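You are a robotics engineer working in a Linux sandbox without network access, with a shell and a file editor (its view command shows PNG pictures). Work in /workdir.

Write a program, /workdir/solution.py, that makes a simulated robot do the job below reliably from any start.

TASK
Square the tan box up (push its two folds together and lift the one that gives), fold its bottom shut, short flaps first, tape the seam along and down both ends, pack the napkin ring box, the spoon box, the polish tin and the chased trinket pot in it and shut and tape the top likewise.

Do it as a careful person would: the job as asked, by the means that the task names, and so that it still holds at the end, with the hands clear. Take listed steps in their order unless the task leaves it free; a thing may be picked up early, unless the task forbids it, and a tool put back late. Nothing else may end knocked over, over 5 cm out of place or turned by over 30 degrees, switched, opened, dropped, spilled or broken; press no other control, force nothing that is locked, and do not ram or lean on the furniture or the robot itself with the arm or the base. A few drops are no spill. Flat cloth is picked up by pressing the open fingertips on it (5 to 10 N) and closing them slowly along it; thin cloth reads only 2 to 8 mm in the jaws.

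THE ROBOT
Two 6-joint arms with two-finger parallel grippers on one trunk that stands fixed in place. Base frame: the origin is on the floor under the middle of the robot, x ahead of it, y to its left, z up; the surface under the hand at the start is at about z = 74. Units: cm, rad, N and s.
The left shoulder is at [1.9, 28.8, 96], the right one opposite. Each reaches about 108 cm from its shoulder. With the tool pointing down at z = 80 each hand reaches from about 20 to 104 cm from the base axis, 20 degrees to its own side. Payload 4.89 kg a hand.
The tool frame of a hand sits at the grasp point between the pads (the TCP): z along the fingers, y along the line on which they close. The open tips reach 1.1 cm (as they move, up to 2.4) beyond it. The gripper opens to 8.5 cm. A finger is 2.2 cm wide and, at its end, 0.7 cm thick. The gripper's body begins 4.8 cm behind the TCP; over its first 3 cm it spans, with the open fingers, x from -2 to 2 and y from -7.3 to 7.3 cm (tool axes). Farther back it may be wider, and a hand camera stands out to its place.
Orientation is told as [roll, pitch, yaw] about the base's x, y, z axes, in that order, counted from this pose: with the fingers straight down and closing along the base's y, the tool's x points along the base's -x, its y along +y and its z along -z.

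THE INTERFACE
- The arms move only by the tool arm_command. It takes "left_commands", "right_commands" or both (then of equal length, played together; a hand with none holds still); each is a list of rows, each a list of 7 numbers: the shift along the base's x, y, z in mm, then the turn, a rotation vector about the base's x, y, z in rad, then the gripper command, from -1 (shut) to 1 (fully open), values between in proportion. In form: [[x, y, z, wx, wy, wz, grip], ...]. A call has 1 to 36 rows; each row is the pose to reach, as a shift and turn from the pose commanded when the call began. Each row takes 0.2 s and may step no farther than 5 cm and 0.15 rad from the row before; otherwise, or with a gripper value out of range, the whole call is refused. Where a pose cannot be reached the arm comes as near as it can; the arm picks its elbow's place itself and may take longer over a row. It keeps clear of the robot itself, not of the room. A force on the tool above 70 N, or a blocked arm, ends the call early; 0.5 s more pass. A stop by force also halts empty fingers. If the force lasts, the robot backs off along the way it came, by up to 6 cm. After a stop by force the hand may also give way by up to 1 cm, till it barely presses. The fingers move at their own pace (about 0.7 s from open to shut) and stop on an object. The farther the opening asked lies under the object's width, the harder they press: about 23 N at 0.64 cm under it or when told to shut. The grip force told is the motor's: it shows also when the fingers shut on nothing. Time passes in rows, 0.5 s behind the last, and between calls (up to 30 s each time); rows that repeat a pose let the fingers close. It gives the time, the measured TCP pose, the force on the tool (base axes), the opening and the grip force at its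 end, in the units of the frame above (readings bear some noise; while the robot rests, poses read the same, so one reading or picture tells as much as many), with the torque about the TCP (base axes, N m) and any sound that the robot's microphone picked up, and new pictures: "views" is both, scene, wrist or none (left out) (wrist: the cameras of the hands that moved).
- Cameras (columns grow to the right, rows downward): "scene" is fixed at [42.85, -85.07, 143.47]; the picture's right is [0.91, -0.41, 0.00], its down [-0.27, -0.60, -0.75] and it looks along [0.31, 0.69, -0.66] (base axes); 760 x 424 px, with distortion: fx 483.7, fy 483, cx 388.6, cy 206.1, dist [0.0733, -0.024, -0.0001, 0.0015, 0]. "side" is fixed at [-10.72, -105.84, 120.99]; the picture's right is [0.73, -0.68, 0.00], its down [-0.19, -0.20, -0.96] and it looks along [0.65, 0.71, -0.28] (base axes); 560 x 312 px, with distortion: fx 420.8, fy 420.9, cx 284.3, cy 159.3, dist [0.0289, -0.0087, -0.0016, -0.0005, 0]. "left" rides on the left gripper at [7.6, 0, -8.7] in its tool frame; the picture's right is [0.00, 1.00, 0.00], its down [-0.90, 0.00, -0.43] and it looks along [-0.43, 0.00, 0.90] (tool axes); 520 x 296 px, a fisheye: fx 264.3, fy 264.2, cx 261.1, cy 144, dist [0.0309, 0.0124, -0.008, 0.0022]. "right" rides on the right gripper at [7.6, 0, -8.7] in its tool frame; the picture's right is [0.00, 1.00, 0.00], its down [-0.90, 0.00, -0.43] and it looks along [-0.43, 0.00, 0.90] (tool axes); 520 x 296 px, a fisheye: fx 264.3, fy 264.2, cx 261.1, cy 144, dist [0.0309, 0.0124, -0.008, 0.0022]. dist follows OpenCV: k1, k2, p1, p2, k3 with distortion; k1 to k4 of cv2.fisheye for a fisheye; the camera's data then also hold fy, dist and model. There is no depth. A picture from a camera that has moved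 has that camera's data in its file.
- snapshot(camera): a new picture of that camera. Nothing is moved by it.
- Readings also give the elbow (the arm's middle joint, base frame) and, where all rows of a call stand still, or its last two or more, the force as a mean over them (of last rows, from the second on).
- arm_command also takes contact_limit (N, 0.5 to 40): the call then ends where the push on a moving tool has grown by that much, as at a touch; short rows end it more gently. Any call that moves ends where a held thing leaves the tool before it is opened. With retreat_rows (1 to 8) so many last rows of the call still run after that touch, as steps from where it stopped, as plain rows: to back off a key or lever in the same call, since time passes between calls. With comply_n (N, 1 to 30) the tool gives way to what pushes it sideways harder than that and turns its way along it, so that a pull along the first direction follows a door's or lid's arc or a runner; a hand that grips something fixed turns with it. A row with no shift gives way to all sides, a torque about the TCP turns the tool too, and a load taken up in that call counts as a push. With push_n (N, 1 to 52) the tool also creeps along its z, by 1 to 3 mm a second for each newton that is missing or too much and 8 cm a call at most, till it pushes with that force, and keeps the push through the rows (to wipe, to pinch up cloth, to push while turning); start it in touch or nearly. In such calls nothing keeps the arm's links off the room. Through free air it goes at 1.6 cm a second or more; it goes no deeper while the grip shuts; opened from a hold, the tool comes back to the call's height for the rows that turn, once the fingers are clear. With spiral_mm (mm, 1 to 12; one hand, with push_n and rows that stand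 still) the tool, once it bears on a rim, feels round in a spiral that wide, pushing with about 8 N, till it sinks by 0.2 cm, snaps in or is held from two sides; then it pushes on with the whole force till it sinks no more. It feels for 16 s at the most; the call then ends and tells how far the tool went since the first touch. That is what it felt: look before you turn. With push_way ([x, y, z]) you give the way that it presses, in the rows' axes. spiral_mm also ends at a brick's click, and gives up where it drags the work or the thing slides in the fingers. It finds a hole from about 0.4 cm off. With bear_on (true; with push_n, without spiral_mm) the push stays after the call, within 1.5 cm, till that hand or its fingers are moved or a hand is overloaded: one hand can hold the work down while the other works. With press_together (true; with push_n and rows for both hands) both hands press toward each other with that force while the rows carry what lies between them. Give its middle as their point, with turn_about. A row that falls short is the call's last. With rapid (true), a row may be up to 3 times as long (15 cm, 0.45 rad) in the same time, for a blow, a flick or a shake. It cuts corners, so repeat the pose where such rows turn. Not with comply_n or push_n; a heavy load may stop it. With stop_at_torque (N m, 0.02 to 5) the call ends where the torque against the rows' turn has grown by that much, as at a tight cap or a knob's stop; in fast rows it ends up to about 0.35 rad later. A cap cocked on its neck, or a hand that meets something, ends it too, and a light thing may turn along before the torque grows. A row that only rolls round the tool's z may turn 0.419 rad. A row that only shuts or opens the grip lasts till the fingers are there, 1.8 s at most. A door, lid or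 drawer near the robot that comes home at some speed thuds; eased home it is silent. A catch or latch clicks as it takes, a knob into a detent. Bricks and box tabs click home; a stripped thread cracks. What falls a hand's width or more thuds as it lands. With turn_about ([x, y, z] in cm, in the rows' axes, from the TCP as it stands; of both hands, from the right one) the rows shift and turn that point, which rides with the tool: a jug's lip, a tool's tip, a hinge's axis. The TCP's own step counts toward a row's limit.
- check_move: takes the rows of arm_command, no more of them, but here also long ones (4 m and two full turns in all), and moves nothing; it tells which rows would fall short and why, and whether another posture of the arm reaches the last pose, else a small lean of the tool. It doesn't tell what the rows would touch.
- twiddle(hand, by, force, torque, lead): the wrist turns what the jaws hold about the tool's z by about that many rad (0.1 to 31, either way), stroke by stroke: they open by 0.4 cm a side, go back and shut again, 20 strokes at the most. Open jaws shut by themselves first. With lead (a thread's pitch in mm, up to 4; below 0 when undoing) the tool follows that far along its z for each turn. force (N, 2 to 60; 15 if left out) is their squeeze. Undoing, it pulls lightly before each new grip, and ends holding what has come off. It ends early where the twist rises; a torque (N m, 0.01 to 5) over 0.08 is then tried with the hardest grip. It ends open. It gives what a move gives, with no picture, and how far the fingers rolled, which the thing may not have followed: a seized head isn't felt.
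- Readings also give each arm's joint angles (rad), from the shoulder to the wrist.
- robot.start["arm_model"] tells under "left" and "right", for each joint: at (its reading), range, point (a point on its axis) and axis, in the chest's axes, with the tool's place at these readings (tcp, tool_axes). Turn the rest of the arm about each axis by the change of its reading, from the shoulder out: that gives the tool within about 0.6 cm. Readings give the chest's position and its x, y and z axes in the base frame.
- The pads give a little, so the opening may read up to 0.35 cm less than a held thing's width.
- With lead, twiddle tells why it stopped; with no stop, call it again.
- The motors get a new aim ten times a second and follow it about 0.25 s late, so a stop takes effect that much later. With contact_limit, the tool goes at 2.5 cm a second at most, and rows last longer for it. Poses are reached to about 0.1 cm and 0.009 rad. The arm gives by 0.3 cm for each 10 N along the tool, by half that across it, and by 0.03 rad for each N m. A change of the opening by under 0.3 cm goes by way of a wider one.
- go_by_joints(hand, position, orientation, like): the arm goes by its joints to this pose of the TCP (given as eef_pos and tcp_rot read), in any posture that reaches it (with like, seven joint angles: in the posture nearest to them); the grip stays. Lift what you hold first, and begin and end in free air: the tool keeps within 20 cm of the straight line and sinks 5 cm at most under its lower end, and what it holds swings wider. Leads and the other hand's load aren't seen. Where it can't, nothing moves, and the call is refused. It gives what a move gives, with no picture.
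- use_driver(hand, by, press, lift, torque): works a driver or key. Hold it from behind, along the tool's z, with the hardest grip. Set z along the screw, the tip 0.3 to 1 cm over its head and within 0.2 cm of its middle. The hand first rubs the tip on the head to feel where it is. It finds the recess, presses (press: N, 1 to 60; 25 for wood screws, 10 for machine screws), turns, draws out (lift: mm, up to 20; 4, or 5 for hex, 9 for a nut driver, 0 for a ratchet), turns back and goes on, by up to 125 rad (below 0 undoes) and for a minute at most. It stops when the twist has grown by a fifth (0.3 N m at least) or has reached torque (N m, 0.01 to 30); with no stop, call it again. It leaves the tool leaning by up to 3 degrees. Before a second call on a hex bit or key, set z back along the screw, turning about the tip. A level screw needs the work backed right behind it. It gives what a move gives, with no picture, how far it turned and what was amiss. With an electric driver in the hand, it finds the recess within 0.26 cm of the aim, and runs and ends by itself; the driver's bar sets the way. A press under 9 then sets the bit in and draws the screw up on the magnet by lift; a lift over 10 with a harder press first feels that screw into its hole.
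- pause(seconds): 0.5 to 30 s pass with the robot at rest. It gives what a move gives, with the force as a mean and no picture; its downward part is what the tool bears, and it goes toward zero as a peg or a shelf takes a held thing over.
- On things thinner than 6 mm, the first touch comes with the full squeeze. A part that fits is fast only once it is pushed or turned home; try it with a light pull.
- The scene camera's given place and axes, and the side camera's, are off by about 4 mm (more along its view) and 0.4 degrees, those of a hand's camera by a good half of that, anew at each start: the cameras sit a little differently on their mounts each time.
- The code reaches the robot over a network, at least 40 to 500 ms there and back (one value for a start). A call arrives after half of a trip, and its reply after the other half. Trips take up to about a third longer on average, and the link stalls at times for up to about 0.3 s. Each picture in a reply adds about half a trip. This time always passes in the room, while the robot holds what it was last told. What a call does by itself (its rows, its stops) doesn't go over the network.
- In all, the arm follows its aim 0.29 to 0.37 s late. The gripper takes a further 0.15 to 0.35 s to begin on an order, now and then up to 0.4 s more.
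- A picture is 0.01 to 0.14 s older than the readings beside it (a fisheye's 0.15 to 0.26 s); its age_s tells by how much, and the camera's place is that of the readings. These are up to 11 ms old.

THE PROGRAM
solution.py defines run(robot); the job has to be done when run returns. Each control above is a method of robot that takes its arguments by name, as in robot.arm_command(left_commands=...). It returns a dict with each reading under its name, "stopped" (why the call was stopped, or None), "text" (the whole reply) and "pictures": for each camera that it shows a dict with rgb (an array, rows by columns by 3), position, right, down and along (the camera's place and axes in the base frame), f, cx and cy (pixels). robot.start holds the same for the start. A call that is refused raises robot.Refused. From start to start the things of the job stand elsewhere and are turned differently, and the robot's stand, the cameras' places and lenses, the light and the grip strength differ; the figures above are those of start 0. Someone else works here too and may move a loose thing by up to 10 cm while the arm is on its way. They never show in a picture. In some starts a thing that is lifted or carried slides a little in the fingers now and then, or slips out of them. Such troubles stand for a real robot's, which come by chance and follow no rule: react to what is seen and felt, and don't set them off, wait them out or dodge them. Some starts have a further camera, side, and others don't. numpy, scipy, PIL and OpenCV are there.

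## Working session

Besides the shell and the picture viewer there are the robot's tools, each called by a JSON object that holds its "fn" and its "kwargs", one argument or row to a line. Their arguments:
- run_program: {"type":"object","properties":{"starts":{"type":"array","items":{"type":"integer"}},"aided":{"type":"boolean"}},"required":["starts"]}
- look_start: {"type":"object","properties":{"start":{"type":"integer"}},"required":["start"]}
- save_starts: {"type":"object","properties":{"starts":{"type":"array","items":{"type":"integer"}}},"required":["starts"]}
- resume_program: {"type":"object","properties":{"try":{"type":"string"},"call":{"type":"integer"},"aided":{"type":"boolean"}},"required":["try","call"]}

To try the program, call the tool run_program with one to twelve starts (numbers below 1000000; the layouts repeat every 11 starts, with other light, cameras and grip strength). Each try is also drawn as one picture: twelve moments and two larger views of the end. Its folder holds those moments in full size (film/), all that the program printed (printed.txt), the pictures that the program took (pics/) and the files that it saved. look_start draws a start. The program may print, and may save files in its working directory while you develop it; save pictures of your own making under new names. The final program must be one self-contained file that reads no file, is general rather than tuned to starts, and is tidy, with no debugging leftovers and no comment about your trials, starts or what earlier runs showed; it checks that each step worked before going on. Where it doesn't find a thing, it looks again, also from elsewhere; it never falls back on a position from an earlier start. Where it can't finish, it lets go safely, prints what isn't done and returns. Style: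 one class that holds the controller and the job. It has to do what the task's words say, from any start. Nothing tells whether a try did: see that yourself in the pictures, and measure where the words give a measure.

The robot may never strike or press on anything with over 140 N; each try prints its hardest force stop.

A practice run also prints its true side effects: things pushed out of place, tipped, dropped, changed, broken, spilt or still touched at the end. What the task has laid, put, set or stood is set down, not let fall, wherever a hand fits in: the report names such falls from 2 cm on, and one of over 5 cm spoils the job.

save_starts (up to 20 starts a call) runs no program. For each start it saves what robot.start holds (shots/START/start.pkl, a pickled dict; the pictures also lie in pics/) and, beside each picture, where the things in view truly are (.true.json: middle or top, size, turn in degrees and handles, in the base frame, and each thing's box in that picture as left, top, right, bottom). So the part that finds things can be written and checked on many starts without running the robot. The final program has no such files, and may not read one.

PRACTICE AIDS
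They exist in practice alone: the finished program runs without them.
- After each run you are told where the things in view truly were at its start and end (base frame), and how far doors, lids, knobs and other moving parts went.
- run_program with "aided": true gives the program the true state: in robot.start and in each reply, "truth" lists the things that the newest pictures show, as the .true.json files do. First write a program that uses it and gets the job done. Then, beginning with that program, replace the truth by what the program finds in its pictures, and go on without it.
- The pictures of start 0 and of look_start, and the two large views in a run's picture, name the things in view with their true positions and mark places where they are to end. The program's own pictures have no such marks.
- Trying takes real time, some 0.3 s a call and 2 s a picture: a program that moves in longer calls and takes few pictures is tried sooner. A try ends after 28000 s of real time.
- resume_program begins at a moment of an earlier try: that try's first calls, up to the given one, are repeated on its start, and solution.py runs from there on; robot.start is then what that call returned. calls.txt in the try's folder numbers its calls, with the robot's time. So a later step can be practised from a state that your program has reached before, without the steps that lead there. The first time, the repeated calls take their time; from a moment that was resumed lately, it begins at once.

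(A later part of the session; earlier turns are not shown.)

View /tmp/t.png

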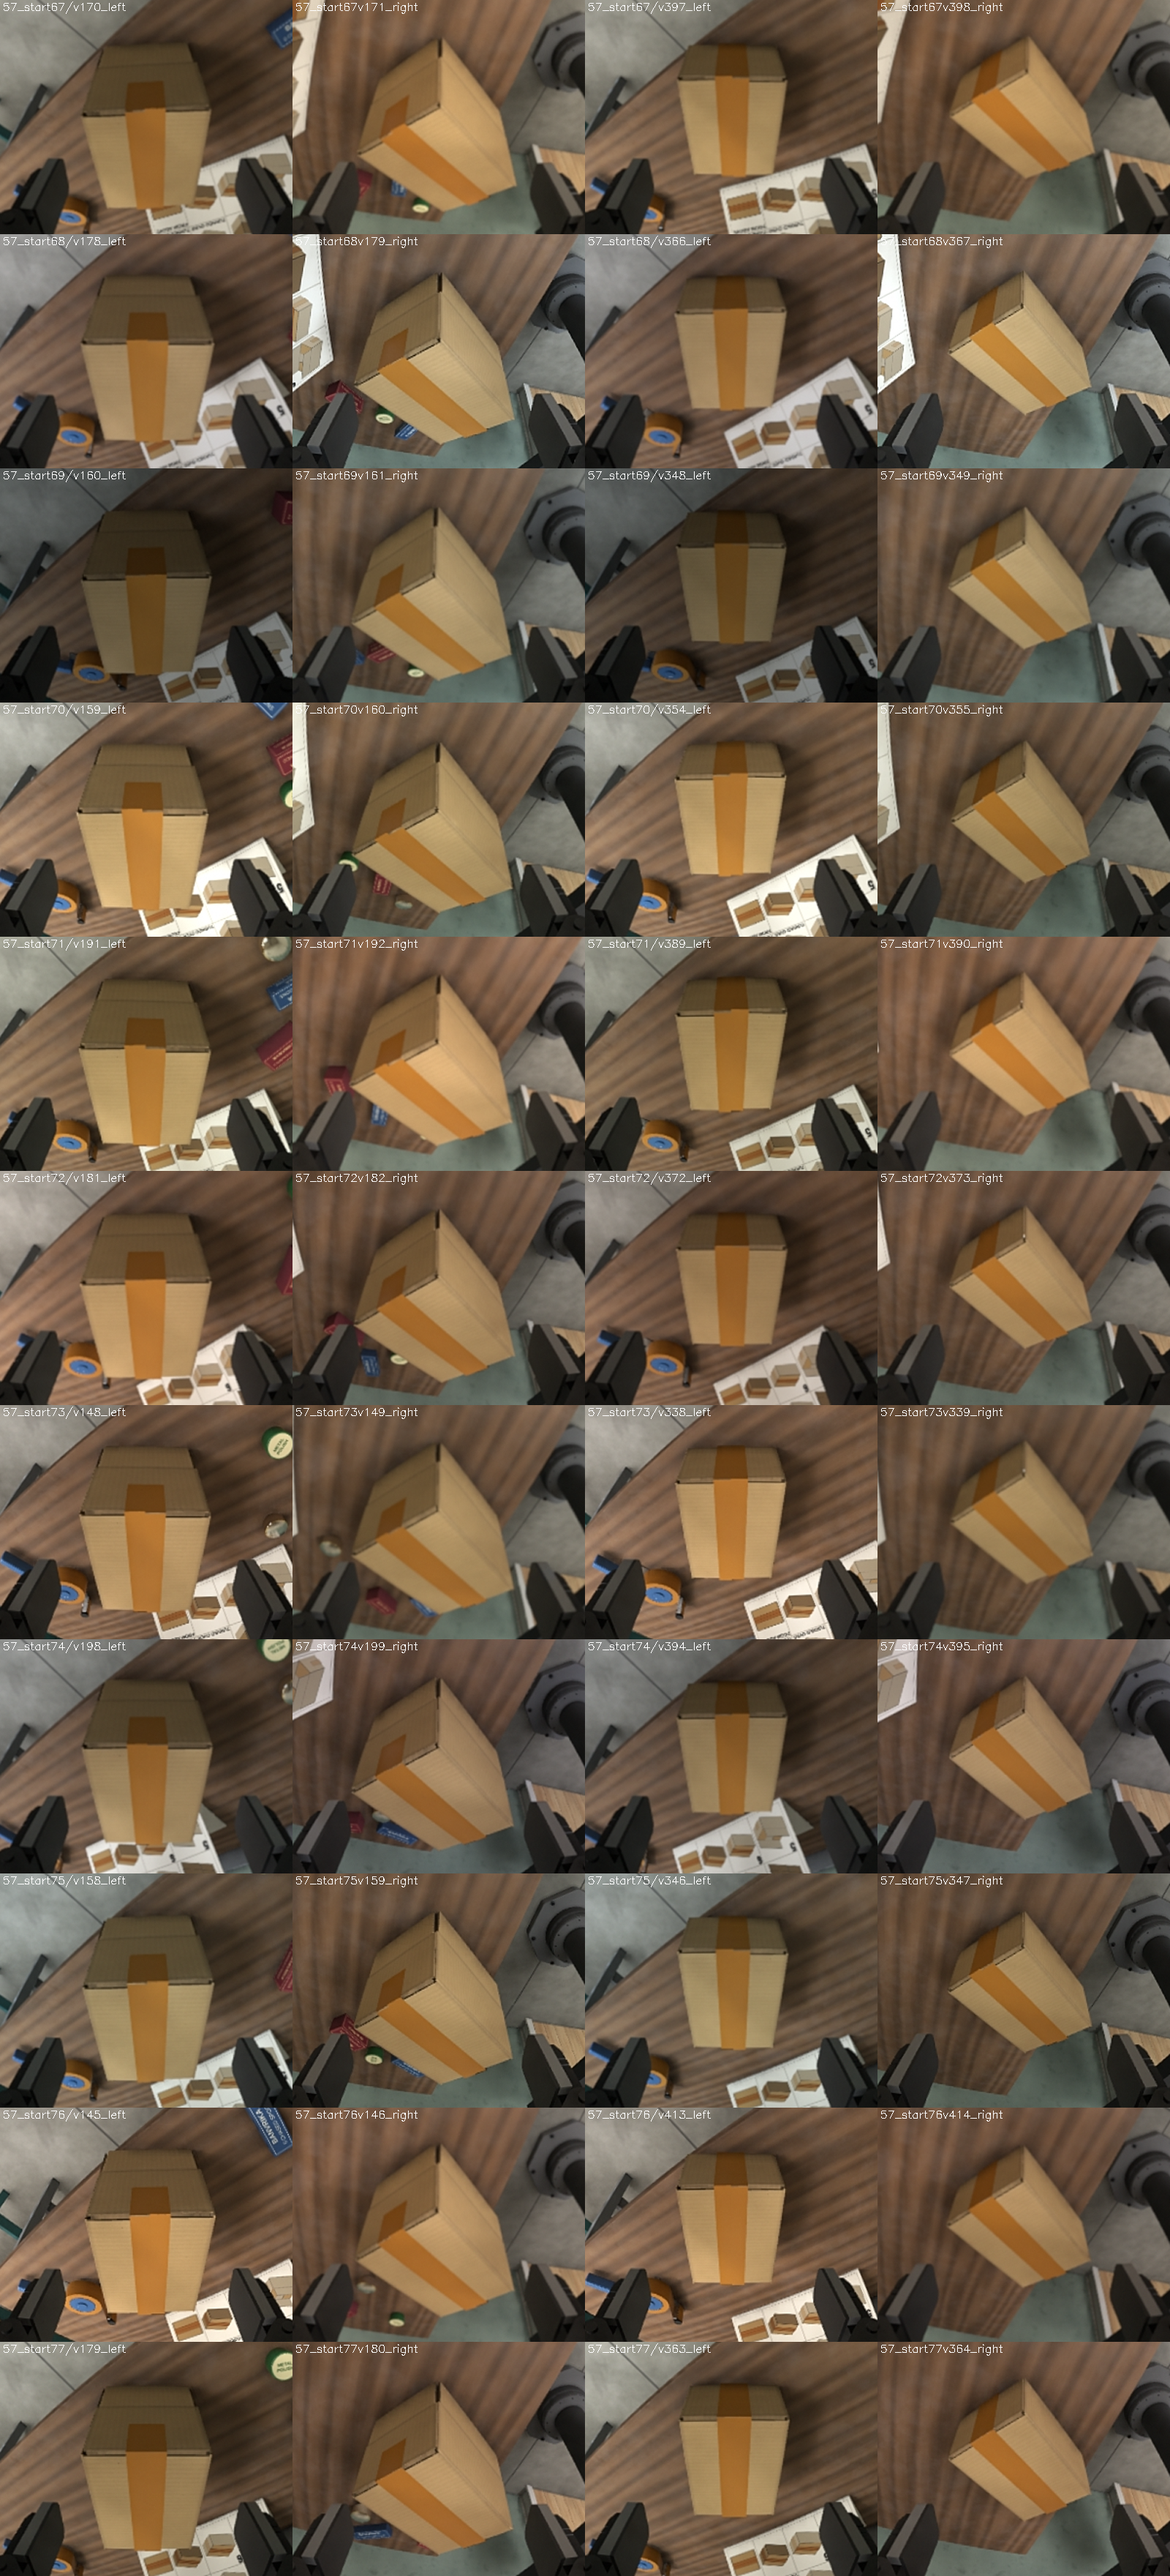

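```bash
cd /workdir && sed -n 1,480p src/b_job.py
```

```text
class Packer:
    """Drives both arms through the job. A step that goes wrong raises RuntimeError and is tried again."""

    def __init__(self, robot):
        self.robot = robot
        self.reading = robot.start
        self.aim = {hand: self.measured(hand) for hand in SIDE}
        self.held = {}
        self.heard = ""
        self.wood = {}
        self.place = {}
        self.shape = {}
        self.table = np.ones(GRID.shape[:2], np.uint8)
        self.bench = None
        self.rim = None
        self.bottom_shut = False
        self.gun_home = None
        self.grip = GUN_GRIP
        self.gun_weight = None
        self.roller_offset = None
        self.item_grip = None
        self.packed = []
        self.lost = set()
        self.troubles = 0

    # Moving

    def measured(self, hand):
        axes = Rotation.from_euler("xyz", self.reading[hand + "_tcp_rot"]).as_matrix() @ DOWN
        return Pose(np.array(self.reading[hand + "_eef_pos"], float), axes, self.reading[hand + "_finger_gap"])

    def force(self, hand):
        return np.array(self.reading.get(hand + "_mean force", self.reading[hand + "_wrist_force"]), float)

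    def settle(self, *hands):
        """Takes the measured poses as the commanded ones."""
        for hand in hands:
            self.aim[hand] = self.measured(hand)._replace(gap=self.aim[hand].gap)

    def rows(self, ways, step, spin):
        """Cuts ways, each a pose for one or both hands, into rows of at most step cm and spin degrees."""
        now = {hand: self.aim[hand] for hand in SIDE if any(hand in way for way in ways)}
        rows = []
        for way in ways:
            goal = {**now, **way}
            sweeps = {hand: sweep(hand, now[hand], goal[hand]) for hand in now}
            count = max(max(np.linalg.norm(goal[hand].at - now[hand].at) / step, sweeps[hand][1] / spin)
                        for hand in now)
            for part in np.linspace(0, 1, int(count) + 2)[1:]:
                rows.append({hand: sweeps[hand][0](part) for hand in now})
            now = goal
        return rows

    def command(self, hand, pose):
        aim = self.aim[hand]
        rotation = Rotation.from_matrix(pose.axes @ aim.axes.T).as_rotvec()
        return [float(value) for value in (*(pose.at - aim.at) * 10, *rotation, min(2 * pose.gap / OPEN - 1, 1))]

    def move(self, *ways, step=4.5, spin=8.0, hold=0, touch=None):
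        """Takes the hands through the ways. With touch (N) it ends at a contact, and then returns True."""
        rows = self.rows(ways, step, spin)
        rows += rows[-1:] * hold
        while rows:
            batch = rows[:36]
            call = {hand + "_commands": [self.command(hand, row[hand]) for row in batch] for hand in batch[0]}
            self.reading = self.robot.arm_command(**call, **({"contact_limit": touch} if touch else {}))
            self.aim.update(batch[-1])
            text, stopped = self.reading["text"], self.reading["stopped"]
            self.heard += " ".join(re.findall(r"heard:.*", text))
            if not stopped and "short by" not in text:
                rows = rows[len(batch):]
                continue
            self.settle(*SIDE)
            if not stopped:
                raise RuntimeError("a pose is out of reach")
            if "as much as was asked" in stopped:
                return True
            if "held thing left" not in stopped:
                raise RuntimeError("a hand ran into something")
            self.check_hold()
            rows = self.rows(rows[int(re.search(r"row (\d+)", stopped).group(1)) - 1:], step, spin)
        return False

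    def check_hold(self):
        for hand, name in list(self.held.items()):
            if self.measured(hand).gap < 1.5:
                self.lost.add(self.held.pop(hand))
                raise RuntimeError(f"the {name} slipped out of the fingers")

    def ceiling(self):
        """A height of the TCP at which the hands pass over everything that they work on."""
        return max(part[:, 2].max() for part in self.shape.get(BOX, [Z[None] * TABLE])) + 9

    def lifted(self, way):
        """The way, taken up to the ceiling."""
        return {hand: within_reach(hand, shifted(pose, Z * max(self.ceiling() - pose.at[2], 0)))
                for hand, pose in way.items()}

    def travel(self, way, **options):
        """Takes the hands up, across and down to a way."""
        self.move(self.lifted({hand: self.aim[hand] for hand in way}), self.lifted(way), way, **options)

    def press(self, way, force):
        """Lets the fingertips bear down with about that force from poses in which they just touch."""
        self.move(raised(way, -force * GIVE * 0.8), step=0.5, hold=3)
        self.bear(way, force)

    def bear(self, hands, force):
        for _ in range(5):
            missing = {hand: force - self.force(hand)[2] for hand in hands}
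            if max(map(abs, missing.values())) < force / 4:
                return
            self.move({hand: shifted(self.aim[hand], -Z * np.clip(missing[hand] * GIVE, -0.5, 0.6)) for hand in hands},
                      step=0.5, hold=3)
        if min(self.force(hand)[2] for hand in hands) < force / 3:
            raise RuntimeError("the fingers do not bear on the card")

    # Seeing

    def look(self, *hands):
        self.settle(*hands)
        return [self.view(hand) for hand in hands]

    def view(self, hand):
        picture = self.robot.snapshot(camera=hand)["pictures"][hand]
        rgb, valid = straightened(picture)
        log = np.log(rgb + 3)
        tint = np.dstack([log[..., 0] - log[..., 1], log[..., 2] - log[..., 1], log.mean(axis=2)])
        axes = np.column_stack([picture[key] for key in ("right", "down", "along")])
        view = View(np.array(picture["position"], float), axes, None, tint[..., 2], valid)
        if hand not in self.wood:
            spots = grid_at(0)[40:100:2, 70:250:2]
            seen = sample(view, tint, spots)[sample(view, valid, spots) > 0.99]
            self.wood[hand] = np.median(seen, axis=0)
            for _ in range(4):
                distance = np.linalg.norm((seen - self.wood[hand])[:, :2], axis=1)
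                self.wood[hand] = np.median(seen[distance <= np.median(distance)], axis=0)
        pose = self.measured(hand)
        own = outline(view, carried(hand_parts(pose.gap)[:7], pose), 5)
        return view._replace(colours=colour_classes(tint - self.wood[hand]), free=np.uint8(valid > own))

    def others(self, *names):
        return [part for name, parts in self.shape.items() if name not in {*names, *self.lost} for part in parts]

    def proofs(self, views, colour, *names):
        """The evidence for a colour, blanked where known things other than the named ones are."""
        return [(view, evidence(view, colour, self.others(*names))) for view in views]

    def carton(self, place):
        return box_shape(place, self.rim) if self.rim else tube_shape(place, self.bottom_shut)

    def note(self, name, place):
        place = self.place[name] = np.array(place, float)
        if name == BOX:
            self.shape[name] = self.carton(place)
        elif name == GUN:
            self.shape[name] = lying_gun(gun_parts(), place)
        else:
            self.shape[name] = self.standing(leaflet_parts() if name == LEAFLET else item_parts(name), place)

    def inside(self, place):
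        """Whether a place is in the box as it stands top up."""
        if self.rim != LOW_RIM:
            return False
        across, along, _ = (point(place) - point(self.place[BOX])) @ turn(Z, self.place[BOX][2])
        return abs(across) < HALF_WIDE and abs(along) < HALF_LONG

    def standing(self, parts, place):
        return [part + Z * FLOOR * self.inside(place) for part in placed(parts, place)]

    def match(self, name, proofs, shape, guesses, steps, least=0.55):
        """Fits a thing to the evidence and notes its place if it stands out there."""
        place = fit(proofs, shape, guesses, steps)
        found = contrast(proofs, shape(place)) > least
        if found:
            self.note(name, place)
            self.lost.discard(name)
        return found

    def see_gun(self, views):
        """Finds the gun; after a fall it may rest on its roll."""
        hub = blob(self.proofs(views, "orange", GUN), 5, 6, 9)
        fallen = GUN in self.lost or (GUN in self.place and self.place[GUN][3])
        guesses = [[*(hub - lying_gun([GUN_ROLL], [0, 0, yaw, roll])[0][:2]), yaw, roll]
                   for yaw in range(-180, 180, 20) for roll in ((0, ON_ROLL) if fallen else (0,))]
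        return self.match(GUN, self.proofs(views, "blue", GUN), partial(gun_face, views[0]), guesses, [1, 1, 5, 0])

    def see_leaflet(self, views):
        proofs = self.proofs(views, "paper", LEAFLET)
        places = [[x, y, 0] for x in range(100, 126, 4) for y in range(-50, 21, 10)]
        best = max(places, key=lambda place: contrast(proofs, placed(leaflet_foot(), place)))
        return self.match(LEAFLET, proofs, lambda place: placed(leaflet_foot(), place), [best], [1.5, 3, 4], 0.4)

    def see_flat_carton(self, views):
        """Finds the flat carton; the slots between its flaps lie nearer to the fold that stays down."""
        proofs = self.proofs(views, "card", BOX)
        middle = blob(proofs, 1, 13, 24)
        guesses = [[*(middle + (turn(Z, yaw) @ Y)[:2] * HALF_WIDE), yaw, FLAT] for yaw in range(-75, 90, 30)]
        if not self.match(BOX, proofs, tube_shape, guesses, [2, 2, 8, 0], 0.8):
            return False

        def slot_depth(place):
            spots = placed([block(np.r_[-12:-6:0.5, 6.5:12.5:0.5], np.arange(-5.5, -2.4, 0.1), (1.1,))], place)[0]
            profiles = [sample(view, view.light, spots.reshape(24, -1, 3)).mean(axis=0) for view in views]
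            return sum(np.median(profile) - profile.min() for profile in profiles)

        x, y, yaw, _ = self.place[BOX]
        turned = [x + 2 * HALF_WIDE * sin(yaw), y - 2 * HALF_WIDE * cos(yaw), yaw % 360 - 180, FLAT]
        self.note(BOX, max([x, y, (yaw + 180) % 360 - 180, FLAT], turned, key=slot_depth))
        return True

    def see_box(self, views):
        """Finds the opened carton again, lying or standing, within a hand's width of where it was."""
        proofs = self.proofs(views, "card", BOX, LEAFLET, *self.packed)
        proofs = [(view, proof * (outline(view, [part for name in self.packed for part in self.shape[name]], 3) == 0))
                  for view, proof in proofs]
        known = self.place[BOX]
        rough = fit(proofs, self.carton, [known], [3, 3, 6] + [0] * (len(known) - 3))
        folds = [5 if fold < LEVEL else 0 for fold in known[4:]]
        skew = 0 if self.bottom_shut else 3 if self.rim else 8
        return self.match(BOX, proofs, self.carton, [rough], [0.6, 0.6, 2, skew] + folds, 0.75)

    def see_item(self, name, views, in_box=False):
        """Finds an item on the table or in the box."""
        colour = "gleam" if name == POT and in_box else COLOUR[name]
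        proofs = self.proofs(views, colour, name, *([] if colour == "metal" else [BOX]))
        if in_box:
            room = placed([block((-7.3, 7.3), (-10.9, 10.9), (FLOOR, 6 if name == POT else 9))], self.place[BOX])
            proofs = [(view, np.where(outline(view, room), proof, np.float32(-1))) for view, proof in proofs]
        length, _, height = SIZE[name]
        spot = blob(proofs, 0.75 * height, length / 2 - 0.4, length / 2 + 1.5, self.table)
        guesses = [[*spot, yaw] for yaw in ([0] if name in ROUND else [0, 45, 90, 135])]
        return self.match(name, proofs, partial(self.standing, item_face(name)), guesses,
                          [1, 1, 0 if name in ROUND else 12], 0.33 if in_box else 0.55)

    def see_among_others(self, name, views, in_box=False):
        """Finds an item, and its neighbours anew. The pot comes last, as what gleams beside the others."""
        items = [item for item in SIZE if item == name or (item in self.packed) == in_box]
        return {item: self.see_item(item, views, in_box) for item in items}[name]

    def search(self, name, see, ways):
        """Looks from each of the ways in turn until see finds the thing."""
        for way in ways:
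            self.travel(way, hold=2)
            if see(self.look(*way)):
                return
        raise RuntimeError(f"the {name} is not to be seen")

    def box_views(self):
        """Ways from which both hands see the box obliquely."""
        middle = point(self.place[BOX], 48)
        return [{hand: lookout(middle - turn(Z, -side * yaw) @ X * distance, -side * yaw, pitch)
                 for hand, side in SIDE.items()} for yaw, distance, pitch in ((55, 33, 26), (40, 38, 29), (70, 30, 22))]

    def find_box(self):
        self.search(BOX, self.see_box, self.box_views())

    def find_gun(self):
        self.search(GUN, self.see_gun, overviews(RIGHT))

    def look_into_box(self, name):
        """Whether the left hand sees an item in the box from above."""
        self.travel({LEFT: lookout(point(self.in_box(0, 7), 38), self.place[BOX][2] - 90, -7)}, hold=2)
        return self.see_among_others(name, self.look(LEFT), True)

    def find_item(self, name):
        if self.rim != LOW_RIM or not self.look_into_box(name):
            ways = overviews(LEFT) + [{LEFT: lookout((86, 28, 112), -90, 0)}] + overviews(RIGHT)
            self.search(name, partial(self.see_among_others, name), ways)

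    def survey(self):
        """Finds the things and the bare table, and picks the place to work at."""
        for way in overviews(LEFT, RIGHT):
            self.travel(way, hold=2)
            views = self.look(LEFT, RIGHT)
            if GUN not in self.place:
                self.see_gun(views[1:])
            if BOX not in self.place:
                self.see_flat_carton(views)
            if LEAFLET not in self.place:
                self.see_leaflet(views)
            for name in SIZE:
                if name not in self.place:
                    self.see_item(name, views[:1])
            missing = [name for name in (GUN, BOX, *SIZE) if name not in self.place]
            if not missing:
                break
        else:
            raise RuntimeError(f"the {missing[0]} is not to be seen")
        wood = [np.maximum(view.colours["wood"], outline(view, self.others(BOX), 3)) * view.free for view in views]
        bare = np.max([sample(view, np.maximum(seen, view.colours["card"] * view.free), grid_at(0))
                       for view, seen in zip(views, wood)], axis=0)
        self.table = np.uint8(cv2.medianBlur(np.uint8(bare * 255), 9) > 127)
        edge = np.median(GRID[self.table[:, 70:250].argmax(axis=0), 0, 0])
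        self.gun_home = self.place[GUN]
        beside_gun = max(part[:, 1].max() for part in self.shape[GUN]) + 31
        self.bench = np.array([max(73.0, edge + 13), max(-7.0, beside_gun), 0.0])

    # Handling the items

    def grip_pose(self, name, place, yaw, pitch, roll, shift=0.0):
        """The pose for taking an item, shifted along it, with the fingers a little apart from it."""
        _, width, height = SIZE[name]
        axes = facing(place[2] + yaw, pitch, roll)
        base = self.standing([X * shift], place)[0]
        foot = max(height - 2.3, 0.7) if name != POT else 0.8
        pose = touching(axes, width, base + Z * foot)
        contact = base + Z * (foot + min(height, 3.2 if name == POT else height)) / 2
        pad = pose.at + axes[:, 2] * (contact - pose.at)[2] / axes[2, 2]
        return shifted(pose, contact - pad, width + (1.3 if self.inside(place) else 2))

    def approach(self, place, pose):
        """The poses that lead to one at an item's place: along the fingers, or upright down the middle of the box."""
        if not self.inside(place):
            return [shifted(pose, -pose.axes[:, 2] * APPROACH * part) for part in (1, 0.6, 0.3, 0)]
        across, along, _ = turn(Z, self.place[BOX][2]).T
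        upright = turn(along, np.degrees(np.arctan2(pose.axes[:, 2] @ across, -pose.axes[2, 2]))) @ pose.axes
        middle = Pose(pose.at - across * ((pose.at - point(self.place[BOX])) @ across), upright, pose.gap)
        return [shifted(middle, Z * PLUNGE), shifted(middle, Z * 5.5), shifted(pose, Z * 3.5), pose]

    def obstacles(self, name, place):
        """The solids around an item at a place; in the box, its walls and open flaps are taken as thick."""
        if not self.inside(place):
            return faces(self.others(name))
        high = (0, LOW_RIM + FLAP)
        walls = [block((HALF_WIDE, 30), (-30, 30), high), block((-30, 30), (HALF_LONG, 30), high)]
        return faces(self.others(name, BOX) + placed(walls + [wall * (-1, -1, 1) for wall in walls], self.place[BOX]))

    def follow(self, poses, shut=False, **options):
        """Takes the left hand through some poses."""
        return self.move(*({LEFT: pose._replace(gap=0) if shut else pose} for pose in poses), **options)

    def choose_grip(self, name, place, solids, packing):
        """The best (yaw, pitch, roll, shift) for an item, or None. For packing, the hand needs a certain pitch."""
        yaws = range(0, 360, 15) if name in ROUND else (0, 180)
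        if packing:
            grips, rooms = product(yaws, [PACKING_PITCH[name]], [0], [0]), [1.0]
        elif self.inside(place):
            lengthwise = [yaw for yaw in yaws if abs(sin(place[2] + yaw - self.place[BOX][2])) > 0.8]
            shifts = [0] if name in ROUND else (0, -2, 2, -3.5, 3.5)
            grips, rooms = product(lengthwise, range(-24, 33, 8), range(-24, 25, 4), shifts), [0.4, 0.0, -0.3]
        else:
            pitches = range(-45, 46, 15) if name in ROUND else range(-50, 41, 5)
            grips, rooms = product(yaws, pitches, (0, -8, 8, -15, 15), [0]), [1.0, 0.2]

        def cost(grip):
            joints = arm_joints(LEFT, paths[grip][-1])
            return np.inf if joints is None else np.abs([*grip[1:], joints[5]]) @ (1, 4, 5, 4)

        paths = {grip: self.approach(place, self.grip_pose(name, place, *grip)) for grip in grips}
        return next((grip for least, grip in product(rooms, sorted(paths, key=cost))
                     if has_room(LEFT, paths[grip], solids, least)), None)

    def choose_slide(self, name):
        """A pose of the shut fingertips on top of an item, and a shift that takes it toward free room."""
        place = self.place[name]
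        solids = self.obstacles(name, place)
        length, width, height = SIZE[name]
        if self.inside(place):
            goal, steps, rooms = self.place[BOX][:2], (2, 3.5, 5), (0.1, -0.4)
            leans = product(self.place[BOX][2] + np.array([-90, 90]), (0, -15, 15, 30), range(-24, 25, 4))
        else:
            goal, steps, rooms = np.array([78, 26]), (4, 8), (0.1,)
            leans = product(range(-180, 180, 30), (0, -10, 10, -25, 25, -50, 50), [0])
        rim = skin(item_parts(name), 2.0)
        shifts = [turn(Z, yaw) @ X * step for yaw in range(0, 360, 15) for step in steps]
        shifts = [shift for shift in shifts if clearance(self.standing([rim], place + shift)[0], solids) > 0.1]
        shifts.sort(key=lambda shift: np.linalg.norm((place + shift)[:2] - goal))
        spine = self.standing([block(np.array([0, -0.45, 0.45]) * (length - width), [0], [height])], place)[0]
        leans = sorted(leans, key=lambda lean: np.hypot(*lean[1:]))
        for least, shift, lead, spot, lean in product(rooms, shifts[:12:2], (-0.15, 0.1, 0.3),
                                                      spine[:1 if name in ROUND else 3], leans):
            start = touching(facing(*lean), 0, spot + unit(shift) * lead * width)
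            if has_room(LEFT, self.approach(place, shifted(start, shift)) + self.approach(place, start), solids, least):
                return start, shift
        raise RuntimeError(f"there is no way to take the {name}")

    def slide(self, name):
        """Slides an item that cannot be gripped, under the shut fingertips."""
        place = self.place[name]
        self.lost.add(name)
        start, shift = self.choose_slide(name)
        entry, *path = self.approach(place, start)
        self.travel({LEFT: entry}, hold=1)
        self.follow([*path[:-1], shifted(start, Z), shifted(start, -Z * 0.8)], step=0.4, spin=3, touch=4)
        if self.aim[LEFT].at[2] < start.at[2] + 6:
            self.bear([LEFT], 6)
            self.follow([shifted(self.aim[LEFT], shift)], step=0.4, touch=15)
            self.note(name, place + shift)
        self.withdraw(place)
        self.find_item(name)

    def withdraw(self, place):
        """Takes the left hand away from an item's place."""
        self.follow(self.approach(place, shifted(self.aim[LEFT], Z * 0.4))[::-1], step=1, spin=5)

    def pick(self, name, packing):
        """Takes an item with the left hand, after a last look from close by. False if it lies badly for packing."""
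        seen_afar = None
        for _ in range(7):
            place = self.place[name]
            grip = self.choose_grip(name, place, self.obstacles(name, place), packing)
            if packing and (grip is None or self.inside(place)):
                return False
            if grip is None:
                self.slide(name)
                continue
            path = self.approach(place, self.grip_pose(name, place, *grip))
            self.travel({LEFT: path[0]}, hold=2)
            if not self.see_item(name, self.look(LEFT), self.inside(place)) and place is not seen_afar:
                self.find_item(name)
                seen_afar = self.place[name]
                continue
            self.place[name][2] = place[2] + (self.place[name][2] - place[2] + 90) % 180 - 90
            pose = self.grip_pose(name, self.place[name], *grip)
            if np.linalg.norm(pose.at - path[-1].at) > 1.8 or abs(self.place[name][2] - place[2]) > 10:
                continue
            if not self.inside(place):
                path = self.approach(place, pose)
                self.follow(path[1:2])
            if self.follow(path[1:], step=0.5, spin=3, touch=6):
                self.follow([shifted(self.aim[LEFT], Z * 0.3)])
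            pose = self.aim[LEFT]
            if pose.at[2] < path[-1].at[2] + (4 if self.inside(place) else 1):
                self.follow([pose._replace(gap=0)], hold=2)
                if 2 < self.measured(LEFT).gap < SIZE[name][1] + 0.6:
                    self.held[LEFT], self.item_grip = name, grip
                    lift = path[2::-1] if self.inside(place) else [shifted(pose, Z * 2)]
                    self.follow(lift, shut=True, step=1, spin=5)
                    return True
                self.follow([pose], hold=1)
            self.withdraw(place)
        raise RuntimeError(f"the fingers miss the {name}")

    def set_down(self, pose):
        """Lowers the item in the left hand until it stands, about at a pose, and lets go of it."""
        self.check_hold()
        self.move({LEFT: shifted(pose, -Z * 1.0, 0)}, step=0.25, touch=3)
        del self.held[LEFT]
        self.move({LEFT: self.aim[LEFT]._replace(gap=self.measured(LEFT).gap + 1.0)}, hold=2)

    def drag_path(self):
        """Places of the flat carton on its way to the bench, turning when that keeps it clearest."""
        start = self.place[BOX]
        ends = [place[:2] - (turn(Z, place[2]) @ Y)[:2] * HALF_WIDE for place in (start, self.bench)]

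        def path(lag):
            places = []
            for part in np.linspace(0, 1, 13):
                yaw = start[2] * (1 - part ** lag)
                middle = ends[0] + (ends[1] - ends[0]) * part
                places.append([*(middle + (turn(Z, yaw) @ Y)[:2] * HALF_WIDE), yaw, FLAT])
            return places

        solids = faces(self.others(BOX, *SIZE))
        rim = skin([block((-HALF_TUBE, HALF_TUBE), (-26, 11), (0.2, 0.8))], 1.5)
        return max(map(path, (1, 2, 4, 0.6)),
                   key=lambda places: min(2, clearance(np.vstack([placed([rim], p)[0] for p in places[1:]]), solids)))

    def work_zone(self):
        """The solids that the items have to keep out of, and those that will be in the way of packing."""
        zone = placed([block((-15, 15), (-30, 18), (0, 5))], self.bench)
        if not self.rim:
            zone += [np.vstack(tube_shape(place)) for place in self.drag_path()]
        return faces(zone), faces(placed([block((-9, 9), (-12.5, 12.5), (0, LOW_RIM + FLAP))], self.bench))

    def lies_well(self, name, place, zone, box):
        """Whether an item at a place is out of the way and can be taken from there into the box."""
        points = placed([skin(item_parts(name), 2.0)], place)[0]
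        return (clearance(points * (1, 1, 0) + Z * (TABLE + 0.5), zone) > 1.5
                and self.choose_grip(name, place, box + faces(self.others(name, BOX)), True) is not None)

    def parking_places(self, name, zone, box):
        """Free places for an item, the best first."""
        free = self.table.copy()
        for part in self.others(name):
            cv2.fillConvexPoly(free, cv2.convexHull(np.int32((part[:, 1::-1] - GRID[0, 0, ::-1]) / CELL)), 0)
        room = cv2.distanceTransform(free, cv2.DIST_L2, 5) * CELL
```

```bash
cd /workdir && sed -n 480,830p src/b_job.py
```

```text
        room = cv2.distanceTransform(free, cv2.DIST_L2, 5) * CELL
        length, width, _ = SIZE[name]
        now = self.place[name]
        choices = []
        for x, y, yaw in product(range(62, 94, 2), range(12, 48, 2), [0] if name in ROUND else range(-90, 91, 30)):
            place = np.array([x, y, now[2] + yaw])
            spine = placed([np.outer(np.linspace(-0.5, 0.5, 5), X * (length - width))], place)[0]
            around = room[tuple(np.int32((spine[:, :2] - GRID[0, 0]) / CELL).T)].min() - width / 2
            if around > 2:
                choices.append((np.hypot(*(place - now)[:2]) + abs(yaw) / 15 - 8 * min(around, 4.5), tuple(place)))
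        return (np.array(place) for _, place in sorted(choices)
                if self.lies_well(name, np.array(place), zone, box)
                and self.lies_well(name, place + np.array([0.8, -0.8, 0]), zone, box))

    def put_aside(self):
        """Sets the item in the left hand down where it is out of the way and within easy reach."""
        name = self.held[LEFT]
        solids = faces(self.others(name))
        places = (place for place in self.parking_places(name, *self.work_zone())
                  if has_room(LEFT, self.approach(place, self.grip_pose(name, place, *self.item_grip)), solids, 0.8))
        place = next(places, self.place[name])
        pose = self.grip_pose(name, place, *self.item_grip)
        self.travel({LEFT: shifted(pose, Z * 3, 0)}, step=2.5, hold=1)
        self.set_down(pose)
        self.note(name, place)
        self.withdraw(place)

    def park(self, name):
        self.pick(name, False)
        self.put_aside()

    def clear_bench(self):
        """Parks the items that lie in the carton's way, the leftmost first."""
        zone, box = self.work_zone()
        for _ in range(2 * len(SIZE)):
            astray = [name for name in SIZE if not self.lies_well(name, self.place[name], zone, box)]
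            if not astray:
                return
            self.park(max(astray, key=lambda name: self.place[name][1]))
        raise RuntimeError("there is no room for the items")

    # Squaring the carton up

    def find_flat_carton(self):
        self.search(BOX, self.see_flat_carton, overviews(LEFT, RIGHT))

    def draw_carton_in(self):
        """Slides the flat carton to the bench under two fingertips, its folds to the left and right."""
        for _ in range(5):
            self.find_flat_carton()
            off = self.place[BOX][:3] - self.bench
            if np.hypot(*off[:2]) < 1.5 and abs(off[2]) < 4:
                return
            self.clear_bench()
            places = [place for place in self.drag_path() if abs(place[2] - off[2]) < 75]
            ways = [{} for _ in places]
            for hand, side in SIDE.items():
                spot = turn(Z, np.clip(off[2], -35, 35) - off[2]) @ Y * side * 10.5 - Y * HALF_WIDE + Z * 1.1
                for pitch in range(20, 61, 5):
                    axes = facing(-side * 45, pitch) @ turn(Z, -side * 90)
                    poses = [touching(axes, 0, placed([spot], place)[0]) for place in places]
                    if reaches(hand, shifted(poses[0], Z * 8), *poses):
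                        break
                for way, pose in zip(ways, poses):
                    way[hand] = pose
            self.travel(raised(ways[0], 1.5))
            self.press(ways[0], 10)
            sunk = {hand: self.aim[hand].at - ways[0][hand].at for hand in SIDE}
            self.move(*({hand: shifted(way[hand], sunk[hand]) for hand in SIDE} for way in ways), step=1.2)
            self.move(raised(self.aim, 3), step=1)
        raise RuntimeError("the carton does not slide into place")

    def wall_pusher(self, angle, squeeze=0.0):
        """The right hand's pose against the rising end wall when that stands at an angle."""
        if angle <= 90:
            tip = Y * (-10.9 - 15 * cos(angle)) + Z * (0.1 + 15 * sin(angle) - min(1.5, angle / 11.5))
        else:
            tip = Y * (-11.3 - 13.4 * cos(angle)) + Z * (0.3 + 13.4 * sin(angle))
        place = self.place[BOX]
        return Pose(placed([tip + Y * (squeeze - 1.1) + Z * tip_reach(6)], place)[0], facing(place[2] + 90), 6)

    def fold_stop(self, lean):
        """The left hand's pose against the fold that stays on the table."""
        place = self.place[BOX]
        axes = facing(place[2] - 90, lean)
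        corner = placed([Y * 11.05 + Z * (0.1 + 2.2 * sin(lean))], place)[0]
        return Pose(corner - axes @ (-1.1, 0, tip_reach(6)), axes, 6)

    def lift_fold(self, force):
        """Pushes the folds together with a force and lifts the right one, or lays it back if the carton stays flat."""
        def way(angle):
            return {LEFT: self.fold_stop(np.clip((angle - 40) / 2, 0, 22)),
                    RIGHT: self.wall_pusher(angle, squeeze * min(1, 5.5 / angle))}

        def resists():
            return self.force(RIGHT)[1] < -24

        squeeze = 2.6
        self.move({RIGHT: self.wall_pusher(4, squeeze)}, step=0.15, hold=3)
        if resists():
            squeeze += np.clip((force + self.force(RIGHT)[1]) / FOLD_STIFFNESS, 0, 2.4)
        self.move(way(5), step=0.15, hold=3)
        self.move(*map(way, (6, 7, 9, 12, 15, 20, 30, 38)), step=0.6)
        if resists():
            self.move(*({RIGHT: self.wall_pusher(angle)} for angle in (20, 10, 2)), step=0.6)
        else:
            self.move(*map(way, (50, 60, 70, 83)), step=0.6, hold=5)
            self.move(*({RIGHT: self.wall_pusher(angle)} for angle in (70, 55, 40, 25)), step=1.2)

    def push_folds(self, force):
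        """Sets a hand down beside each fold, unless one lands on the card, and tries to open the carton."""
        wide = {LEFT: shifted(self.fold_stop(0), Y * 1.3), RIGHT: self.wall_pusher(0, -1.3)}
        self.travel(raised(wide, 2.5), hold=1)
        self.settle(*SIDE)
        if self.move(wide, step=0.4, touch=8) and max(self.aim[hand].at[2] - wide[hand].at[2] for hand in SIDE) > 0.4:
            return
        self.move({LEFT: self.fold_stop(0), RIGHT: self.wall_pusher(0)}, step=0.4)
        self.note(BOX, [*self.place[BOX][:3], 2 * AJAR])
        self.lift_fold(force)
        self.move({hand: shifted(self.aim[hand], Y * side + Z * 3) for hand, side in SIDE.items()})
        self.find_box()

    def open_carton(self):
        """Pushes the two folds together, harder each time, and lifts the one that gives."""
        for force in (48, 55, 60):
            if self.place[BOX][3] < AJAR:
                self.draw_carton_in()
                self.push_folds(force)
        if self.place[BOX][3] < AJAR:
            raise RuntimeError("the carton stays flat")

    def square_carton(self):
        """Pins the carton by a flap and bends it past square, so that it springs back to square."""
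        for _ in range(3):
            place = self.place[BOX]
            pin = touching(facing(place[2], 42), 0, placed([X * (1.8 - HALF_TUBE) - Y * 2 + Z * CARD], place)[0])
            outside = shifted(pin, Z * 2 - X * 4)
            first = max(place[3] - 15, 10)
            self.travel({LEFT: outside, RIGHT: self.wall_pusher(first, -1)})
            self.move({LEFT: shifted(pin, Z * 1.0)}, step=1.5)
            self.press({LEFT: pin}, 25)
            self.move(*({RIGHT: self.wall_pusher(angle)} for angle in np.linspace(first, 138, 20)), step=0.8, hold=25)
            self.move(*({RIGHT: self.wall_pusher(angle)} for angle in np.linspace(130, 65, 12)), step=1.5)
            self.move({LEFT: shifted(pin, Z * 1.5)}, {LEFT: outside}, step=1.2)
            self.note(BOX, [*place[:3], 85])
            self.find_box()
            if self.place[BOX][3] > 78:
                return
        raise RuntimeError("the carton does not stay square")

    # Turning the box

    def carry_box(self, stations):
        """Clamps the box at the first of some (middle, yaw, pitches), carries it through them and lets go."""
        middle, yaw, pitches = stations[0]
        self.travel(clamp(middle + Z * 7, yaw, pitches, 18))
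        self.move(clamp(middle, yaw, pitches, 13), step=1.8)
        half = 11.0
        for _ in range(4):
            self.move(clamp(middle, yaw, pitches, half), step=0.4, hold=3)
            squeeze = (self.force(LEFT) - self.force(RIGHT)) @ turn(Z, yaw) @ Y / 2
            if 7 < squeeze < 15:
                break
            half += (squeeze - 10.5) * GIVE
        else:
            self.move(clamp(middle, yaw, pitches, 14), step=1)
            raise RuntimeError("the hands do not get hold of the box")
        self.move(*(clamp(*station, half) for station in stations[1:-1]), step=1.5, spin=5)
        self.move(clamp(*stations[-1], half), step=0.4, hold=1)
        middle, yaw, pitches = stations[-1]
        self.move(clamp(middle, yaw, pitches, 12.5), step=0.5)
        self.move(clamp(middle + Z * 5, yaw, np.clip(pitches, 0, 40), 17), step=2)

    def tip_box(self, rim):
        """Turns the box a quarter away from the robot, to stand with its rim at a height or, with None, to lie."""
        if rim == self.rim:
            return
        if self.rim:
            self.set_box(0)
        place = self.place[BOX]
        before, after = (height - WALL / 2 if height else HALF_WIDE + CARD / 2 for height in (self.rim, rim))
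        start, end = point(place, before), point(self.bench, after)
        if not self.rim:
            start -= turn(Z, place[2]) @ Y * HALF_WIDE * cos(place[3])
        stations = [(start, place[2], (58, 58)), (start + Z * 1.5, place[2], (58, 58))]
        for angle in range(0, 91, 10):
            height = 1.5 + before * cos(angle) + after * sin(angle)
            stations.append((point(self.bench, height), 0, (58 - angle, 58 - angle)))
        self.carry_box(stations + [(end, 0, (-32, -32))])
        self.rim = rim
        self.note(BOX, [*self.bench, 0, 0, 0, 0, 0] if rim else [*self.bench, 90])
        self.find_box()

    def set_box(self, offset):
        """Sets the standing box down at an offset (x, y, yaw) from the bench, unless it stands there."""
        for _ in range(3):
            place, height = self.place[BOX], max(self.rim - WALL / 2, 7.5)
            off = place[:3] - self.bench - offset
            if np.hypot(*off[:2]) < 3 and abs(off[2]) < 6:
                return
            places = np.linspace(place[:3], self.bench + offset, 7)
            self.carry_box([(point(each, height + lift), each[2], (0, 30))
                            for each, lift in [(places[0], 0), *product(places, [0.8]), (places[-1], 0)]])
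            self.note(BOX, [*places[-1], *place[3:]])
            self.find_box()
        raise RuntimeError("the box does not stand where it should")

    # Folding

    def fold_flaps(self, out, offset, height, lean, last, in_turn=False):
        """Folds two facing flaps in and lets the creases set; out points to the left hand's flap. False if they jam."""
        middle = point(self.place[BOX], height)

        def way(hands, fold, radius=None):
            radius = radius or np.interp(fold, [0, 90, 135], [5.3, 5.0, 4.5])
            pitch = np.interp(fold, [100, 170], [lean, 0])
            return {hand: flap_pusher(facing(-90 * side, pitch), out * side, middle + out * side * offset, fold, radius)
                    for hand, side in SIDE.items() if hand in hands}

        for hands in ([RIGHT], [LEFT]) if in_turn else [SIDE]:
            self.travel(way(hands, -25, 11))
            self.move(way(hands, -35, 6.5), step=1.5)
            if self.move(*(way(hands, fold) for fold in range(-20, 61, 10)), step=0.5, touch=16):
                self.move(way(hands, -10), way(hands, -10, 11), step=1.8)
                return False
            self.move(*(way(hands, fold) for fold in range(64, 89, 6)), step=0.7)
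        self.move(*(way(SIDE, fold) for fold in np.linspace(88, last, 8)), step=0.7, hold=35)
        felt = min(np.linalg.norm(self.force(hand)) for hand in SIDE)
        self.move(*(way(SIDE, fold) for fold in np.linspace(last, 30, 8)), way(SIDE, 20, 11), step=1.8)
        if felt < 1.5:
            raise RuntimeError("a flap was missed")
        return True

    def fold_short_flaps(self):
        """Bends the short flaps far in, so that they spring back to about level."""
        place = self.place[BOX]
        last = 153 if self.packed else 161
        if not self.fold_flaps(turn(Z, place[2]) @ Y, HALF_LONG, self.rim - 0.45, 20, last):
            raise RuntimeError("the short flaps jam")
        self.note(BOX, [*place[:4], LEVEL, LEVEL, *place[6:]])
        self.find_box()

    def pin_short_flaps(self):
        """Holds both short flaps level under the left hand's open fingers."""
        pin = {LEFT: touching(facing(self.place[BOX][2] - 180), OPEN, point(self.in_box(4.7, 0), self.rim - 0.8))}
        self.travel(raised(pin, 3))
        self.move(pin, step=0.6)

    def fold_long_flaps(self):
        """Creases the long flaps; they spring back half way and are held down again for the tape.

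        They jam on a short flap that stands too high. Only the packed box is heavy enough to fold them in turn.
        """
        def fold(in_turn):
            return self.fold_flaps(turn(Z, self.place[BOX][2]) @ X, HALF_WIDE, self.rim - 0.05, 30, 92, in_turn)

        self.set_box(TAPING_PLACE)
        if not fold(False):
            self.find_box()
            if self.packed:
                self.pin_short_flaps()
            else:
                self.fold_short_flaps()
            if not fold(bool(self.packed)):
                raise RuntimeError("the long flaps jam on the short ones")
        self.note(BOX, [*self.place[BOX][:6], 53, 53])
        self.find_box()
        if min(self.place[BOX][6:]) < 35:
            raise RuntimeError("a long flap still stands up")

    # Taping

    def gun_pose(self, origin, axes):
        """The right hand's pose that puts the gun at an origin with some axes."""
        return Pose(origin + axes @ (self.grip[0], *GUN_GRIP[1:3]), axes @ facing(180, -self.grip[3]), 0)

    def upright_gun(self, roller, lean=0.0):
        """The pose with the gun's roller at a point and its handle above it, leaning along the seam."""
        along = turn(Z, self.place[BOX][2]) @ Y
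        ahead, up = -Z * cos(lean) - along * sin(lean), Z * sin(lean) - along * cos(lean)
        axes = np.column_stack([ahead, up, np.cross(ahead, up)])
        return self.gun_pose(roller - axes @ GUN_ROLLER, axes)

    def gun_above(self, pose, height):
        """The pose, raised or lowered so that the gun is at a height over the table."""
        return shifted(pose, Z * (TABLE + height - np.vstack(held_gun(gun_parts(), pose, self.grip))[:, 2].min()))

    def see_grip(self, steps):
        """Measures where and at what pitch the right hand holds the gun; False if it has slid far."""
        shape = partial(held_gun, gun_blue(), self.measured(RIGHT))
        proofs = [(view, evidence(view, "blue")) for view in self.look(RIGHT)]
        grip = fit(proofs, shape, [self.grip - (slid, 0, 0, 0) for slid in (0, 3, 6)], steps)
        if contrast(proofs, shape(grip)) < 0.6:
            return False
        self.grip = grip
        return np.all(abs(grip - GUN_GRIP) < (2, 1, 1, 20))

    def handle_pose(self):
        """The pose for taking the gun by its handle; None if it does not lie well for that."""
        place, solids = self.place[GUN], faces(self.others(GUN))
        if place[3] or cos(place[2]) < 0.5:
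            return None
        spot = lying_gun([GUN_GRIP[:3]], place)[0]
        poses = (Pose(spot, facing(place[2] + 180 + skew, -GUN_GRIP[3]), 4.5) for skew in GUN_SKEWS)
        return next((pose for pose in poses if has_room(RIGHT, [pose, shifted(pose, Z * 10)], solids, 0.5)), None)

    def righting_path(self):
        """The right hand's poses in which it takes the gun from above, to free room, round and toward lying flat."""
        def frame(hub, yaw, roll):
            spot, middle = lying_gun([hold, GUN_ROLL], [0, 0, yaw, roll])
            return spot + point(hub) - point(middle), turn(Z, yaw) @ gun_rest(roll)[0]

        place, free = self.place[GUN], self.bench + (2, -42, 0)
        hold, gap, gripped = (GUN_ROLL_GRIP, OPEN, 3) if place[3] else (GUN_GRIP[:3], 5.5, 1)
        solids = faces(self.others(GUN) + self.shape[GUN][gripped:])
        first = frame(lying_gun([GUN_ROLL], place)[0], *place[2:])
        for pitch, side, last in product(sorted(range(-50, 51, 10), key=abs), (180, 0), (10, -10, 30, -30)):
            frames = [first, *(frame(free, yaw, place[3]) for yaw in np.linspace(place[2], last, 16)),
                      frame(free, last, 0.58 * place[3])]
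            path = [Pose(spot, axes @ first[1].T @ facing(place[2] + side, pitch), gap) for spot, axes in frames]
            if has_room(RIGHT, [path[0], shifted(path[0], Z * 10)], solids, 0) and reaches(RIGHT, *path):
                return path
        raise RuntimeError("there is no way to take the tape gun")

    def right_gun(self, path):
        """Takes a fallen gun along a righting path, and lets it settle flat."""
        self.lost.add(GUN)
        try:
            self.move(*({RIGHT: shifted(pose, Z * 3.5, 0)} for pose in path), step=2)
            self.move({RIGHT: path[-1]._replace(gap=0)}, step=0.4, touch=8)
        finally:
            self.let_go_of_gun(-self.aim[RIGHT].axes[:, 2])
        self.find_gun()

    def let_go_of_gun(self, away):
        self.move({RIGHT: self.aim[RIGHT]._replace(gap=min(self.measured(RIGHT).gap + 3, OPEN))}, hold=2)
        self.move({RIGHT: within_reach(RIGHT, shifted(self.aim[RIGHT], away * 10))}, step=2.5, hold=2)

    def take_gun(self):
        """Takes the gun by its handle, after a last look from close by. One that lies badly is righted first."""
        def plan():
            pose = self.handle_pose()
            return [pose] if pose else self.righting_path()

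        for _ in range(6):
            planned = plan()[0]
            self.travel({RIGHT: shifted(planned, Z * 10, max(planned.gap, 7))}, hold=2)
            if not self.see_gun(self.look(RIGHT)):
                self.find_gun()
                continue
            pose, *onward = plan()
```

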